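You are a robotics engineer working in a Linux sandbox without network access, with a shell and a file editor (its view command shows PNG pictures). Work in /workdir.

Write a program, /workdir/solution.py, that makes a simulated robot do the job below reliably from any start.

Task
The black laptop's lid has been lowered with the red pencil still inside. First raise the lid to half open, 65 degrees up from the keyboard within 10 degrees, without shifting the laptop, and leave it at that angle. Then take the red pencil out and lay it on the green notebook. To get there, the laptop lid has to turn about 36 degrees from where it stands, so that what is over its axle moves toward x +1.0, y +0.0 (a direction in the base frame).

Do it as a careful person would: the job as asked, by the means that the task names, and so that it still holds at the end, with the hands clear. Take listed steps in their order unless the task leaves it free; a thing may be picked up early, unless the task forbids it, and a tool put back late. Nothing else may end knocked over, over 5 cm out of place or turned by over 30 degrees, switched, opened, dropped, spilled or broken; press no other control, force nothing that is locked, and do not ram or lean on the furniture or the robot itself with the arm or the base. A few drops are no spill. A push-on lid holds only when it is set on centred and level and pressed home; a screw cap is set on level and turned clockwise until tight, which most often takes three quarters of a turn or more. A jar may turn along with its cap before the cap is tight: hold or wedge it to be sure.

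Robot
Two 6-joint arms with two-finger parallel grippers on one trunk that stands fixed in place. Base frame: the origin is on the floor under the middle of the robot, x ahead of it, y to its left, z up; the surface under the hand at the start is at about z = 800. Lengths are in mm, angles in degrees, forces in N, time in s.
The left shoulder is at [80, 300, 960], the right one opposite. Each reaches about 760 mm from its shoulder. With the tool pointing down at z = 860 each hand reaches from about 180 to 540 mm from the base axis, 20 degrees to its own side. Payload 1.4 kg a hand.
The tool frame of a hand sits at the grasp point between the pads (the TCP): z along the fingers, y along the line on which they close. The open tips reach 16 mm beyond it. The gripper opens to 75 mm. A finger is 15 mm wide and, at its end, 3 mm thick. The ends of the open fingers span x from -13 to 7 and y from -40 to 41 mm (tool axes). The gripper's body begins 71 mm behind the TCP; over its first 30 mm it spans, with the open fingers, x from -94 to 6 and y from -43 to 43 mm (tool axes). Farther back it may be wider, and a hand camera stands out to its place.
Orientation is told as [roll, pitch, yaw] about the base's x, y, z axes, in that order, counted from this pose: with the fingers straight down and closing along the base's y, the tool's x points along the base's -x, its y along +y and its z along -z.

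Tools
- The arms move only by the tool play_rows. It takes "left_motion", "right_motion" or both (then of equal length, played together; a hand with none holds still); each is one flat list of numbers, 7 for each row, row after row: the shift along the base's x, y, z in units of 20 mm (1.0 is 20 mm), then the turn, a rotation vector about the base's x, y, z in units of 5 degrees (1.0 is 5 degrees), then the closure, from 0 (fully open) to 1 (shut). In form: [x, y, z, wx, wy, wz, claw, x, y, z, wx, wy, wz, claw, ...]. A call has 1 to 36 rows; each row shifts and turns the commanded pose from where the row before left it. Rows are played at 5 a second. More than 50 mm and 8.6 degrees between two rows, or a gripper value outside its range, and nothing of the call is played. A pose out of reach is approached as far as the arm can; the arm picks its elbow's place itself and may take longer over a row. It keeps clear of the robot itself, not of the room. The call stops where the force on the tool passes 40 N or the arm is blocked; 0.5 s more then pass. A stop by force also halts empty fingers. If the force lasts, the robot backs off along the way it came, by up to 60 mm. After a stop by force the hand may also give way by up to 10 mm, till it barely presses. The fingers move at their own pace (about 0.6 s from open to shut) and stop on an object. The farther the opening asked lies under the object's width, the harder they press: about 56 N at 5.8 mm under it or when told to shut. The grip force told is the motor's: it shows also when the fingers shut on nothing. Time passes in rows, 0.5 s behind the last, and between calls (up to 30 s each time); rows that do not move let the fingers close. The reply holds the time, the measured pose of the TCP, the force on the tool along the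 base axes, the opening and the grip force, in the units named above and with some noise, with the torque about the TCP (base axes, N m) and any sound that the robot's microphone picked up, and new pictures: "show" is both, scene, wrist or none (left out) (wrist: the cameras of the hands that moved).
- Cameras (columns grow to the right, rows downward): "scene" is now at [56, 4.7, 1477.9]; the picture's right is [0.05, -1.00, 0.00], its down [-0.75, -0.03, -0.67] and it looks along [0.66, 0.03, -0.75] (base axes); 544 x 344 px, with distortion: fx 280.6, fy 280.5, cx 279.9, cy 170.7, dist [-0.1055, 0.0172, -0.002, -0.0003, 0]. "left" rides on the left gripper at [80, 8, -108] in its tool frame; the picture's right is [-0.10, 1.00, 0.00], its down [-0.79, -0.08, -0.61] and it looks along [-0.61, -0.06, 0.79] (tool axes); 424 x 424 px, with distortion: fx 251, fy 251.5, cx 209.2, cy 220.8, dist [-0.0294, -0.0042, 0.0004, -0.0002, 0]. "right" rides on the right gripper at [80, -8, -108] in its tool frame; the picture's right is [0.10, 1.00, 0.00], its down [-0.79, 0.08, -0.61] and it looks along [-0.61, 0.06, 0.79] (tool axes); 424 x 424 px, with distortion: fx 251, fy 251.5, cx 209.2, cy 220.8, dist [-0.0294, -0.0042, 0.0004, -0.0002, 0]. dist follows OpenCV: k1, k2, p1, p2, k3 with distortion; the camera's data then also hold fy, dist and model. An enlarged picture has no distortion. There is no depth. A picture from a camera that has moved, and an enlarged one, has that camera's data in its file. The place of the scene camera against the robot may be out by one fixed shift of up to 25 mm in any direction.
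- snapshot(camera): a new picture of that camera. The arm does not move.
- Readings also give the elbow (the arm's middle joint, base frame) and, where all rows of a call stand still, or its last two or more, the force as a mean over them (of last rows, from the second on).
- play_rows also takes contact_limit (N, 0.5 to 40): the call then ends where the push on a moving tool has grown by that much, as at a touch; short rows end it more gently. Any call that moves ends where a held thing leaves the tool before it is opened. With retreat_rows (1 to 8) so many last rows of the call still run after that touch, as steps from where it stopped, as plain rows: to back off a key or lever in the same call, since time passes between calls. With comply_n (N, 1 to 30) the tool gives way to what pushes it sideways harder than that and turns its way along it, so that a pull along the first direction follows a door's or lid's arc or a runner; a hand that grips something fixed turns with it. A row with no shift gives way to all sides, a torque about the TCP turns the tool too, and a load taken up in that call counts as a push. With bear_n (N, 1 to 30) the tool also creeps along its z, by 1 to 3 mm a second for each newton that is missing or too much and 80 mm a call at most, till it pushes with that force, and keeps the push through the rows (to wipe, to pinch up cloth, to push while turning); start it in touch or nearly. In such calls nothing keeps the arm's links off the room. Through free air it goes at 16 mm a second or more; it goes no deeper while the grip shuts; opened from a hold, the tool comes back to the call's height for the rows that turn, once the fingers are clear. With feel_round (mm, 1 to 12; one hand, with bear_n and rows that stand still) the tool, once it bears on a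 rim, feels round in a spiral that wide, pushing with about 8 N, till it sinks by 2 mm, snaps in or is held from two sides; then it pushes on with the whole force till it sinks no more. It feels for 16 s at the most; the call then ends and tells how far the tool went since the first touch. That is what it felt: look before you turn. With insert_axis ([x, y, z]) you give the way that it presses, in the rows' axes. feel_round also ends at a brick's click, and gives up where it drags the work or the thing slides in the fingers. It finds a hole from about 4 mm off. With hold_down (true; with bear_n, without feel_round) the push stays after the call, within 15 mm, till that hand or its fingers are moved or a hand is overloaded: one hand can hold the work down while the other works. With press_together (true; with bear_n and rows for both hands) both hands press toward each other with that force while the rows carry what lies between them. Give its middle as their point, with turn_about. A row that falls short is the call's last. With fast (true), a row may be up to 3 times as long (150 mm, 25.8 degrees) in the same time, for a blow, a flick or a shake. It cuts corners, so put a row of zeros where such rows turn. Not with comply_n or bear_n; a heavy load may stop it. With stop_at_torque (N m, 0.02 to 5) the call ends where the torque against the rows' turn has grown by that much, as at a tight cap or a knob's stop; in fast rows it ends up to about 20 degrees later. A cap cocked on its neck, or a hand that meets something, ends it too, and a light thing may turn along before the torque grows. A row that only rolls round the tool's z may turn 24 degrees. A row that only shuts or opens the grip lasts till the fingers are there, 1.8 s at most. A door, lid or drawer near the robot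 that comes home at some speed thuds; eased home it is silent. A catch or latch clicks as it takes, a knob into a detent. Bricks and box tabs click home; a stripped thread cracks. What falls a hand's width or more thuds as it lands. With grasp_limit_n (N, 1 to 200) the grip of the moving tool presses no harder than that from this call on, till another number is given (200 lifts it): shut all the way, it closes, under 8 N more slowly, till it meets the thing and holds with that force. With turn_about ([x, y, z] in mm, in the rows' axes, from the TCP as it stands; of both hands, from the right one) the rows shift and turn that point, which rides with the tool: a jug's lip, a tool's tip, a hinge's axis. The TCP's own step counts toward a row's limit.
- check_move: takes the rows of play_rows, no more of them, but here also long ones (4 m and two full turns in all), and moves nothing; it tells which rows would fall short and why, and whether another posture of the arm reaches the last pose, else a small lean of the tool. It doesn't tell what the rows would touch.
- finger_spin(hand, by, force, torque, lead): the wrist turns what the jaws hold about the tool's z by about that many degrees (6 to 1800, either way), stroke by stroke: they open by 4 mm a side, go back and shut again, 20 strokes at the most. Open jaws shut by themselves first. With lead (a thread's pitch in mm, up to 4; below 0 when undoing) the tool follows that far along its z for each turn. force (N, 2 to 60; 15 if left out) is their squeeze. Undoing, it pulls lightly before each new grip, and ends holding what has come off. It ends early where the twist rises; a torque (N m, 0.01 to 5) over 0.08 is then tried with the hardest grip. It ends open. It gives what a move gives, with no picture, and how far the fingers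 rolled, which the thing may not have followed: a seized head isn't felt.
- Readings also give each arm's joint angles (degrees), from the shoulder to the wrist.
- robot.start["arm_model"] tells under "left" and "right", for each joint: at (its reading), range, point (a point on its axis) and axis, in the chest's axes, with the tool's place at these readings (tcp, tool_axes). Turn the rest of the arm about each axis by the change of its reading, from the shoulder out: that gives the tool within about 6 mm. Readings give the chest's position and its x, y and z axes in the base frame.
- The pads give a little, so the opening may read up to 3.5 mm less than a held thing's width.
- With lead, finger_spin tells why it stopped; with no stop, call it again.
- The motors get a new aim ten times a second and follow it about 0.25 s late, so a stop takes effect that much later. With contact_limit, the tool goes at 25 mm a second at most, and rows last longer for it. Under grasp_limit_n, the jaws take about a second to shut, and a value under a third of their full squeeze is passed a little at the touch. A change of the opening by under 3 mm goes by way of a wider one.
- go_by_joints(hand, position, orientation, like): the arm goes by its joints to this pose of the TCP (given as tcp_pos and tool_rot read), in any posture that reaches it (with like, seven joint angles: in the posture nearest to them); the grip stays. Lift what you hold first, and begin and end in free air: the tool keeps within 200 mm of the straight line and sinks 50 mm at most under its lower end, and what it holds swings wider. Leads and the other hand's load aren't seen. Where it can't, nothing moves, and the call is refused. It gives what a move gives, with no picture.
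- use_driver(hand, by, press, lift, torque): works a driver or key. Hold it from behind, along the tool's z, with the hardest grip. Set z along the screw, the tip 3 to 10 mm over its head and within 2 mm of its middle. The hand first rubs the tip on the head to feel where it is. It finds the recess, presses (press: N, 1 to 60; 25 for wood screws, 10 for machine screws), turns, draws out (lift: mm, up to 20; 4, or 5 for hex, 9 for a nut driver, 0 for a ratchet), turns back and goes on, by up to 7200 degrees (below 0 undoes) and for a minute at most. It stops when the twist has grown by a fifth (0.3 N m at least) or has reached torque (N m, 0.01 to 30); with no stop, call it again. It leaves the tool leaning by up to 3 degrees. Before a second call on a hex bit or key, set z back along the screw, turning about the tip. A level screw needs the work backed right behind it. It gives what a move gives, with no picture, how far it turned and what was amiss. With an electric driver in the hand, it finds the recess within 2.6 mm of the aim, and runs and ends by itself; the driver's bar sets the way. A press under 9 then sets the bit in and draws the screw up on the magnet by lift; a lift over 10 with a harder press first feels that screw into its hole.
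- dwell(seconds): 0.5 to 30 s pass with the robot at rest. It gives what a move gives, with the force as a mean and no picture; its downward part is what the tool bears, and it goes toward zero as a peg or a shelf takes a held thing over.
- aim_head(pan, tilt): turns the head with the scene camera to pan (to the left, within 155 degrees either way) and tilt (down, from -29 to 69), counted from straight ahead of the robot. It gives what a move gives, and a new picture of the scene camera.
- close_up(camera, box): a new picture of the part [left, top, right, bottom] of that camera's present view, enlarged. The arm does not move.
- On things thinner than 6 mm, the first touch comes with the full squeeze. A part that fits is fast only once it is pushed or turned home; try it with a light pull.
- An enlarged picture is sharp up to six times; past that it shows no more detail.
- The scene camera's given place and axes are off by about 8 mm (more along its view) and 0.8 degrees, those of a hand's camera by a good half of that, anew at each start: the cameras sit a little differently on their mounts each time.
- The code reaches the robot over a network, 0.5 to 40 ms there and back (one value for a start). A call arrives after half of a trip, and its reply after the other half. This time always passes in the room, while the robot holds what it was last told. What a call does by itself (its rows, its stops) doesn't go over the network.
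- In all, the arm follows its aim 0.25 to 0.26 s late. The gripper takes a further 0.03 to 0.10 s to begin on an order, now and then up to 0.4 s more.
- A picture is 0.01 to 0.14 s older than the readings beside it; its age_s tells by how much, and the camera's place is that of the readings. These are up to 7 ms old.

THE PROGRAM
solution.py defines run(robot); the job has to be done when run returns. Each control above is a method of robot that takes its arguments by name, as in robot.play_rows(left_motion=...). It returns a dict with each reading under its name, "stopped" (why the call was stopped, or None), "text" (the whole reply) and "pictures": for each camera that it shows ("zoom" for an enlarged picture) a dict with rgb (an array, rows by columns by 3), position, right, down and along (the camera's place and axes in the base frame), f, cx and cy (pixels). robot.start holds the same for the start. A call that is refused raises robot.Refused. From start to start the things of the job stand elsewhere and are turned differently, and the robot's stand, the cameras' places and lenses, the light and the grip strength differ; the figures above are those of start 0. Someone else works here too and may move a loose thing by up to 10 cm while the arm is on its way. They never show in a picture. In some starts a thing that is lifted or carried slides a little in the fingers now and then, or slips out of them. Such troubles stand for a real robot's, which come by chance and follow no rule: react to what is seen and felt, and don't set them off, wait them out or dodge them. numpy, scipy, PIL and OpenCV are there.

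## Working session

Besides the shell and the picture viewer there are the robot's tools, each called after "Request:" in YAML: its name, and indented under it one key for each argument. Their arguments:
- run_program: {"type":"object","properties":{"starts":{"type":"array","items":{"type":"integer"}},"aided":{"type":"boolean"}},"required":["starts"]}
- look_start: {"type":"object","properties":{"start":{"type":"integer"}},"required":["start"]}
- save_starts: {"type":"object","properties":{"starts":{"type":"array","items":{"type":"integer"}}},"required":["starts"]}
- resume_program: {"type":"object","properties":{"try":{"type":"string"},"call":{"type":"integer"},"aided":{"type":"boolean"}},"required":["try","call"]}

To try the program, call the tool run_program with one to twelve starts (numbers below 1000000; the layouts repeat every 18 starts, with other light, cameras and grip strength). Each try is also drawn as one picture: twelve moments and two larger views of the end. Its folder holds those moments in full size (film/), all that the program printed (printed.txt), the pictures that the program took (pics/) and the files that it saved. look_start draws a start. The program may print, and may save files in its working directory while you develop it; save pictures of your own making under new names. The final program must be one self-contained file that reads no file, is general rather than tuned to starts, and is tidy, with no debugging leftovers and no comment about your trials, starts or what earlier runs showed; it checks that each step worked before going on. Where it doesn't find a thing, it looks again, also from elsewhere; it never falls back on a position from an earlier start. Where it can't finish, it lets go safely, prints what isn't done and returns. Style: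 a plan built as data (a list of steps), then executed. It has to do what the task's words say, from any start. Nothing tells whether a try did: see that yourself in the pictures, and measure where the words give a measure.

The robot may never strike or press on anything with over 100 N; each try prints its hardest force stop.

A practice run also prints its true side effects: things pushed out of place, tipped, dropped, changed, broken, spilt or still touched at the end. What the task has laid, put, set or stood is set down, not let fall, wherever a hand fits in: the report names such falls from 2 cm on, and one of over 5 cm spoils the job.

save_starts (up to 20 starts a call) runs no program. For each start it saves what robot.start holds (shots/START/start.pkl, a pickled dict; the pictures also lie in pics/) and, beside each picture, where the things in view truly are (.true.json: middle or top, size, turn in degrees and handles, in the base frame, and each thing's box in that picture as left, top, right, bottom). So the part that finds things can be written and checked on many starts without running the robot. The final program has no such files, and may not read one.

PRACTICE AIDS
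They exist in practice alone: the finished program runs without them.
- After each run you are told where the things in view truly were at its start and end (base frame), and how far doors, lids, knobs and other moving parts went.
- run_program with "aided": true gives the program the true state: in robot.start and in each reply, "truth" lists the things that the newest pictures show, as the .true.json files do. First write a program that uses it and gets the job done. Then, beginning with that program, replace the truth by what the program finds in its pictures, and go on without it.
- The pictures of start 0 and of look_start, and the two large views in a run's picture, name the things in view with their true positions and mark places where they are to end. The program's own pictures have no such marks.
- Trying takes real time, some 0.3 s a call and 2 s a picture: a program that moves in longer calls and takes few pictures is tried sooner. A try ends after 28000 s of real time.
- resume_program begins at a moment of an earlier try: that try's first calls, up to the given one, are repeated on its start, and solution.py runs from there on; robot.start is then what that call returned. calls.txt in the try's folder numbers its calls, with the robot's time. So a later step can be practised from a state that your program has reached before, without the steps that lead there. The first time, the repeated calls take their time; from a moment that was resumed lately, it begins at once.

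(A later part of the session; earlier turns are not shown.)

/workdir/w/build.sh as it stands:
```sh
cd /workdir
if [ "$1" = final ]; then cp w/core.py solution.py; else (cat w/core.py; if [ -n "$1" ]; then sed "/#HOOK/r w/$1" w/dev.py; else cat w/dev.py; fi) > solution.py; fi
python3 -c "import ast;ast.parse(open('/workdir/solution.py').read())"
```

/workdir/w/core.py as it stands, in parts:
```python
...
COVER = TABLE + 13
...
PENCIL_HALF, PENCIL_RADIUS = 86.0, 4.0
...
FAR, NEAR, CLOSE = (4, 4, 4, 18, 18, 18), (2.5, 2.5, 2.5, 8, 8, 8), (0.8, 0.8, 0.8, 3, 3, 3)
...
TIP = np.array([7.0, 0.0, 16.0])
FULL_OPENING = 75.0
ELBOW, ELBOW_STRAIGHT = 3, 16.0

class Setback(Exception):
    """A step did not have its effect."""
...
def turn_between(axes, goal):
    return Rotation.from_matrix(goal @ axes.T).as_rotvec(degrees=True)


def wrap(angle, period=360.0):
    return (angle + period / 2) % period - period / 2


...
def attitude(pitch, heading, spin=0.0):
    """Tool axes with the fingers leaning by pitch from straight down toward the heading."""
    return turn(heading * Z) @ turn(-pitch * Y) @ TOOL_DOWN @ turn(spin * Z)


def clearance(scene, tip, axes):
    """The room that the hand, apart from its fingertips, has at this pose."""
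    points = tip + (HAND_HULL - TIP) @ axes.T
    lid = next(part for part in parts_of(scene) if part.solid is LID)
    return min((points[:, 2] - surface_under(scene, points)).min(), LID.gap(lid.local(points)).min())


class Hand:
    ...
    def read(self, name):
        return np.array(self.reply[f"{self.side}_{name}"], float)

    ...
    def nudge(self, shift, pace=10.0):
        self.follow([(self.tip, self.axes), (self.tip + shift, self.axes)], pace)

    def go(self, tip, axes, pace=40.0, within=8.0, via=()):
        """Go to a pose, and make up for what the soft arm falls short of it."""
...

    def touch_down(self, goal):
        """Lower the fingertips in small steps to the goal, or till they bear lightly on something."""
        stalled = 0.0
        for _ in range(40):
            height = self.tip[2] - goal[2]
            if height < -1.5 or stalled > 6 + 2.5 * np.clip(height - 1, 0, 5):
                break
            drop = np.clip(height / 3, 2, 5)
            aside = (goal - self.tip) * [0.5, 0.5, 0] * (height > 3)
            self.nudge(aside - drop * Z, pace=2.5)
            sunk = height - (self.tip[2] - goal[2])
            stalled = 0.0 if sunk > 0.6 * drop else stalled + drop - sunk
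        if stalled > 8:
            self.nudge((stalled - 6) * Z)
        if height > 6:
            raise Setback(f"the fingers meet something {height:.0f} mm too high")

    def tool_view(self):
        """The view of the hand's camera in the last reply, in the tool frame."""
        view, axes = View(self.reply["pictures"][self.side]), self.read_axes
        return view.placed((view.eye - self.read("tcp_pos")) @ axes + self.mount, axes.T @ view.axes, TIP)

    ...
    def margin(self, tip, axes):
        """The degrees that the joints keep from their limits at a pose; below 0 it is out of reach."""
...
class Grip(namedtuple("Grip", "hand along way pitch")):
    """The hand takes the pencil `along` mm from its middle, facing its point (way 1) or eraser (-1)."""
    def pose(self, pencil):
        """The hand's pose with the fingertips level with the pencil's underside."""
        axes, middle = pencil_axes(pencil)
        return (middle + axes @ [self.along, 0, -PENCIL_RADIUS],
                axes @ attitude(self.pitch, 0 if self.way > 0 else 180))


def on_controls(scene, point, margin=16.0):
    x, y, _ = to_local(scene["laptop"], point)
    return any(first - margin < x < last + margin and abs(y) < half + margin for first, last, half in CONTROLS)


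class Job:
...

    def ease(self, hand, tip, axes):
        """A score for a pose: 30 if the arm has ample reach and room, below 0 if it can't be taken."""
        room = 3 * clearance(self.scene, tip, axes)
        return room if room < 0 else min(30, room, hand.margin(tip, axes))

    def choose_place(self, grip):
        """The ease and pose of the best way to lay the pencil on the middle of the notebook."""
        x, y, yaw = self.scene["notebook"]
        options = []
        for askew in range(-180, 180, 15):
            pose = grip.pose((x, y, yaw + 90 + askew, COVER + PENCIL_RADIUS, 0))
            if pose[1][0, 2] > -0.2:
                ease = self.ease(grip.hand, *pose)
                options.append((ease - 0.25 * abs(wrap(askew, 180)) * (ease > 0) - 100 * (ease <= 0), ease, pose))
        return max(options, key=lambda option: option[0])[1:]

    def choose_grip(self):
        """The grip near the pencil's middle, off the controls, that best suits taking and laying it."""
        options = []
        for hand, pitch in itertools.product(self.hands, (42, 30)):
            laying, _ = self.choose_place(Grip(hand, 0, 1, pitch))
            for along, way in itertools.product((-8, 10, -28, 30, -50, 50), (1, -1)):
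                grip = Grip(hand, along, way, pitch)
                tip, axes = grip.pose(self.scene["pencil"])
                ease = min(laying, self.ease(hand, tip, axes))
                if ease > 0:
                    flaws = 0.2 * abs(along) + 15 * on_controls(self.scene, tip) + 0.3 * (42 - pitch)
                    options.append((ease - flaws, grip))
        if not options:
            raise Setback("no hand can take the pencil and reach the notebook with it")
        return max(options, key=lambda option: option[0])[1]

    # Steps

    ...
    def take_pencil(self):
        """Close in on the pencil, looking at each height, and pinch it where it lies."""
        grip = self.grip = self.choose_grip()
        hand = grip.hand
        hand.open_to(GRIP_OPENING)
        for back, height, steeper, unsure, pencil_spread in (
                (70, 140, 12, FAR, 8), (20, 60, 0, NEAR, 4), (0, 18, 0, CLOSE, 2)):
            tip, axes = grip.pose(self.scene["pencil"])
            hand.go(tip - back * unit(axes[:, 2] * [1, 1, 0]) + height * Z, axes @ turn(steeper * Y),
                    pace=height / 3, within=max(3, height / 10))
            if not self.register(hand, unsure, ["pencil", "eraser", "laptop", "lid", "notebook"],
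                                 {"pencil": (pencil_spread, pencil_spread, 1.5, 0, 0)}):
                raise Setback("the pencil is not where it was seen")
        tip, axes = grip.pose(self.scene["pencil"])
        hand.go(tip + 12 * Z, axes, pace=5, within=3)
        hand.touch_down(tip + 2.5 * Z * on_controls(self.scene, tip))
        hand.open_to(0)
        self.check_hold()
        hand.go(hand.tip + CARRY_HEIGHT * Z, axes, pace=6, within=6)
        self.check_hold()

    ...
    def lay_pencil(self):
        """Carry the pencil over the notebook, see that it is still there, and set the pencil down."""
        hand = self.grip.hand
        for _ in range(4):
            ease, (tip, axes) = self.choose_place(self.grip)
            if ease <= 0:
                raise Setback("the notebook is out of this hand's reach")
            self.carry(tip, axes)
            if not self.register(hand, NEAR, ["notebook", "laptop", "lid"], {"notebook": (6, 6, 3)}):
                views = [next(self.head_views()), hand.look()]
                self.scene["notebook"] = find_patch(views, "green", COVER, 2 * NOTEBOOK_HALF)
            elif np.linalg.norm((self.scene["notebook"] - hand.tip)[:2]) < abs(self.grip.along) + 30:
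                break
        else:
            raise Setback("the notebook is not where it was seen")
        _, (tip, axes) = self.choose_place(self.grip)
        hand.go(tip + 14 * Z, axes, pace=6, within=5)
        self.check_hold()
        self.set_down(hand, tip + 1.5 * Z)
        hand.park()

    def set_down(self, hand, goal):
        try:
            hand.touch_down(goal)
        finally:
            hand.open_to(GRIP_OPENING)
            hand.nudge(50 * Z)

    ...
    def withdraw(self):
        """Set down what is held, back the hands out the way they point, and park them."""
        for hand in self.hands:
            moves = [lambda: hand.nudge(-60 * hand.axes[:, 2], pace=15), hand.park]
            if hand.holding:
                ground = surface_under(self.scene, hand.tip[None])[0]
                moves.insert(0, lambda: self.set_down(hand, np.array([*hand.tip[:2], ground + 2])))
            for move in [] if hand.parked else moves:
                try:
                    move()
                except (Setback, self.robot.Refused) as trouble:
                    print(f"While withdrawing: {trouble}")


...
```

View /workdir/w/a.png

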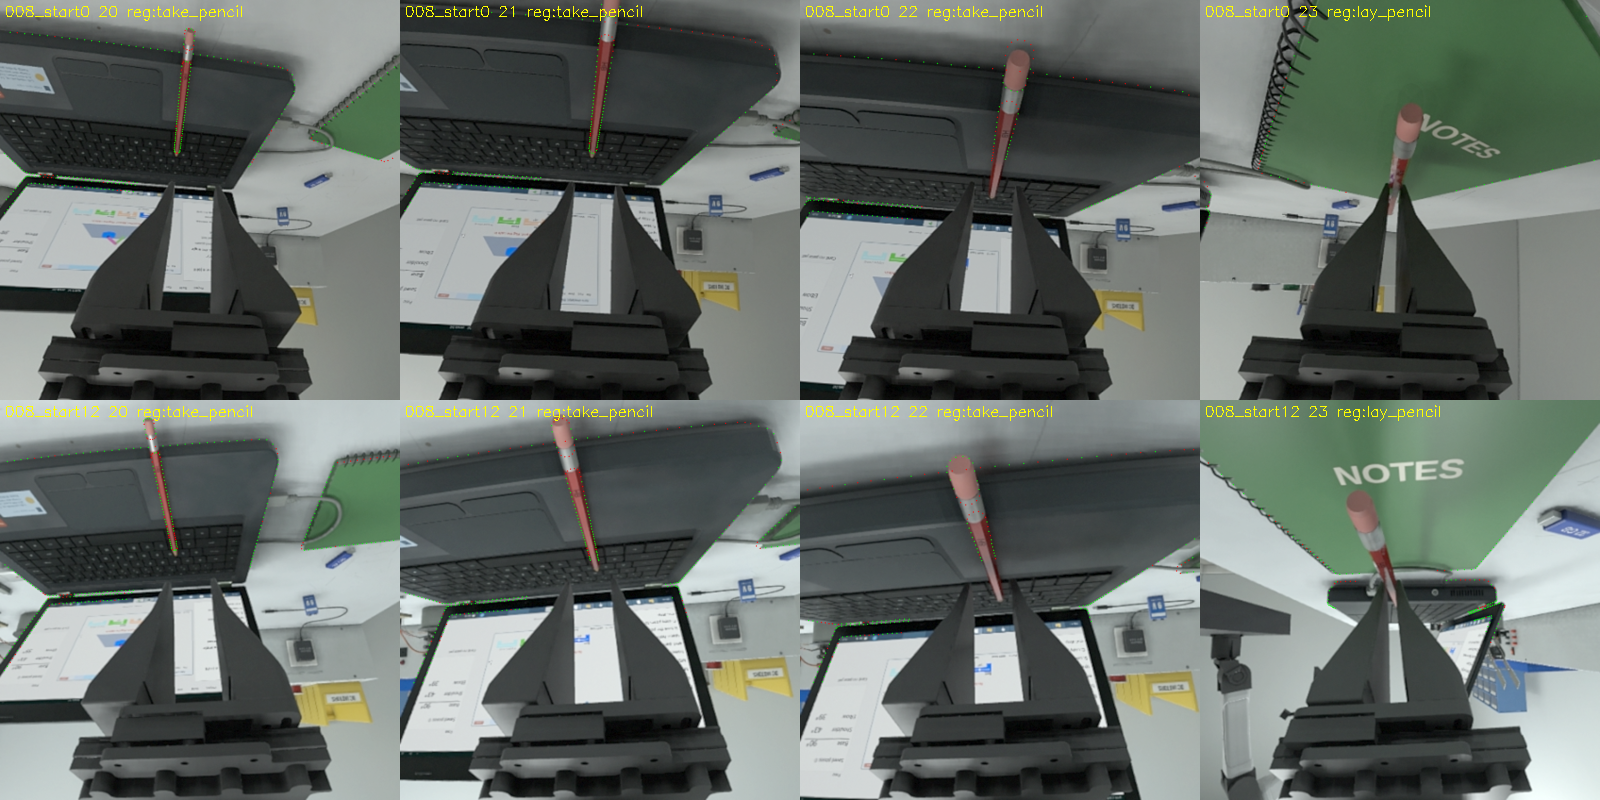

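```bash
cd /workdir; python3 - <<'E'
s=open('w/core.py').read()
def rep(a,b):
    global s
    assert s.count(a)==1,(s.count(a),a)
    s=s.replace(a,b)
a=s.index('    def touch_down');b=s.index('    def tool_view')
s=s[:a]+'''    def touch_down(self, point, press):
        """Lower the fingertips in small steps to a point of a surface.

        They bear on it when the hand has stayed `press` mm behind its command.
        """
        goal, stalled = point + TIP_ALLOWANCE * Z, 0.0
        for _ in range(40):
            height = self.tip[2] - goal[2]
            if height < -0.6 * press or stalled > press + 2.5 * np.clip(height - 1, 0, 5):
                break
            drop = np.clip(height / 3, 2, 5)
            aside = (goal - self.tip) * [0.5, 0.5, 0] * (height > 2)
            self.nudge(aside - drop * Z, pace=2.5)
            sunk = height - (self.tip[2] - goal[2])
            stalled = 0.0 if sunk > 0.6 * drop else stalled + drop - sunk
        if stalled > press + 2:
            self.nudge((stalled - press) * Z)
        if height > 5.5:
            raise Setback(f"the fingers meet something {height:.0f} mm too high")

'''+s[b:]
rep('''FULL_OPENING = 75.0
''','''TIP_ALLOWANCE = 3.0
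FULL_OPENING = 75.0
''')
rep('''        hand.touch_down(tip + 2.5 * Z * on_controls(self.scene, tip))
''','''        hand.touch_down(tip, press=0 if on_controls(self.scene, tip) else 6)
''')
rep("self.set_down(hand, tip + 1.5 * Z)","self.set_down(hand, tip)")
rep('''    def set_down(self, hand, goal):
        try:
            hand.touch_down(goal)''','''    def set_down(self, hand, point):
        try:
            hand.touch_down(point, press=2.5)''')
rep("np.array([*hand.tip[:2], ground + 2])","np.array([*hand.tip[:2], ground])")
rep("hand.go(tip + 12 * Z, axes, pace=5, within=3)","hand.go(tip + 14 * Z, axes, pace=5, within=3)")
rep("(0, 18, 0, CLOSE, 2)","(0, 22, 0, CLOSE, 2)")
a=s.index('    def ease');b=s.index('    # Steps')
s=s[:a]+'''    def ease(self, hand, tip, axes):
        """A score for a pose: 25 if the arm has ample reach and room, minus infinity if it has none."""
        room = 3 * clearance(self.scene, tip, axes)
        score = min(25, room, hand.margin(tip, axes)) if room > 0 else 0
        return score if score > 0 else -np.inf

    def choose_place(self, grip):
        """The score and pose of the best way to lay the pencil lengthwise on the notebook's middle."""
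        x, y, yaw = self.scene["notebook"]
        options = []
        for askew in range(-180, 180, 15):
            tip, axes = grip.pose((x, y, yaw + 90 + askew, COVER + PENCIL_RADIUS, 0))
            if axes[0, 2] > -0.2:
                flaws = 0.004 * wrap(askew, 180) ** 2 + 0.03 * np.linalg.norm(turn_between(attitude(grip.pitch, 0), axes))
                options.append((self.ease(grip.hand, tip, axes) - flaws, (tip, axes)))
        return max(options, key=lambda option: option[0])

    def choose_grip(self):
        """The grip near the pencil's middle, off the controls, that best suits taking and laying it."""
        options = []
        for hand, pitch in itertools.product(self.hands, (42, 30)):
            laying, _ = self.choose_place(Grip(hand, 0, 1, pitch))
            for along, way in itertools.product((-8, 10, -28, 30, -50, 50), (1, -1)):
                grip = Grip(hand, along, way, pitch)
                tip, axes = grip.pose(self.scene["pencil"])
                flaws = 0.2 * abs(along) + 15 * on_controls(self.scene, tip) + 0.3 * (42 - pitch)
                options.append((laying + self.ease(hand, tip, axes) - flaws, grip))
        score, grip = max(options, key=lambda option: option[0])
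        if score == -np.inf:
            raise Setback("no hand can take the pencil and reach the notebook with it")
        return grip

'''+s[b:]
rep('''            ease, (tip, axes) = self.choose_place(self.grip)
            if ease <= 0:''','''            score, (tip, axes) = self.choose_place(self.grip)
            if score == -np.inf:''')
open('w/core.py','w').write(s)
E
bash w/build.sh
```

```text
(no output)
```

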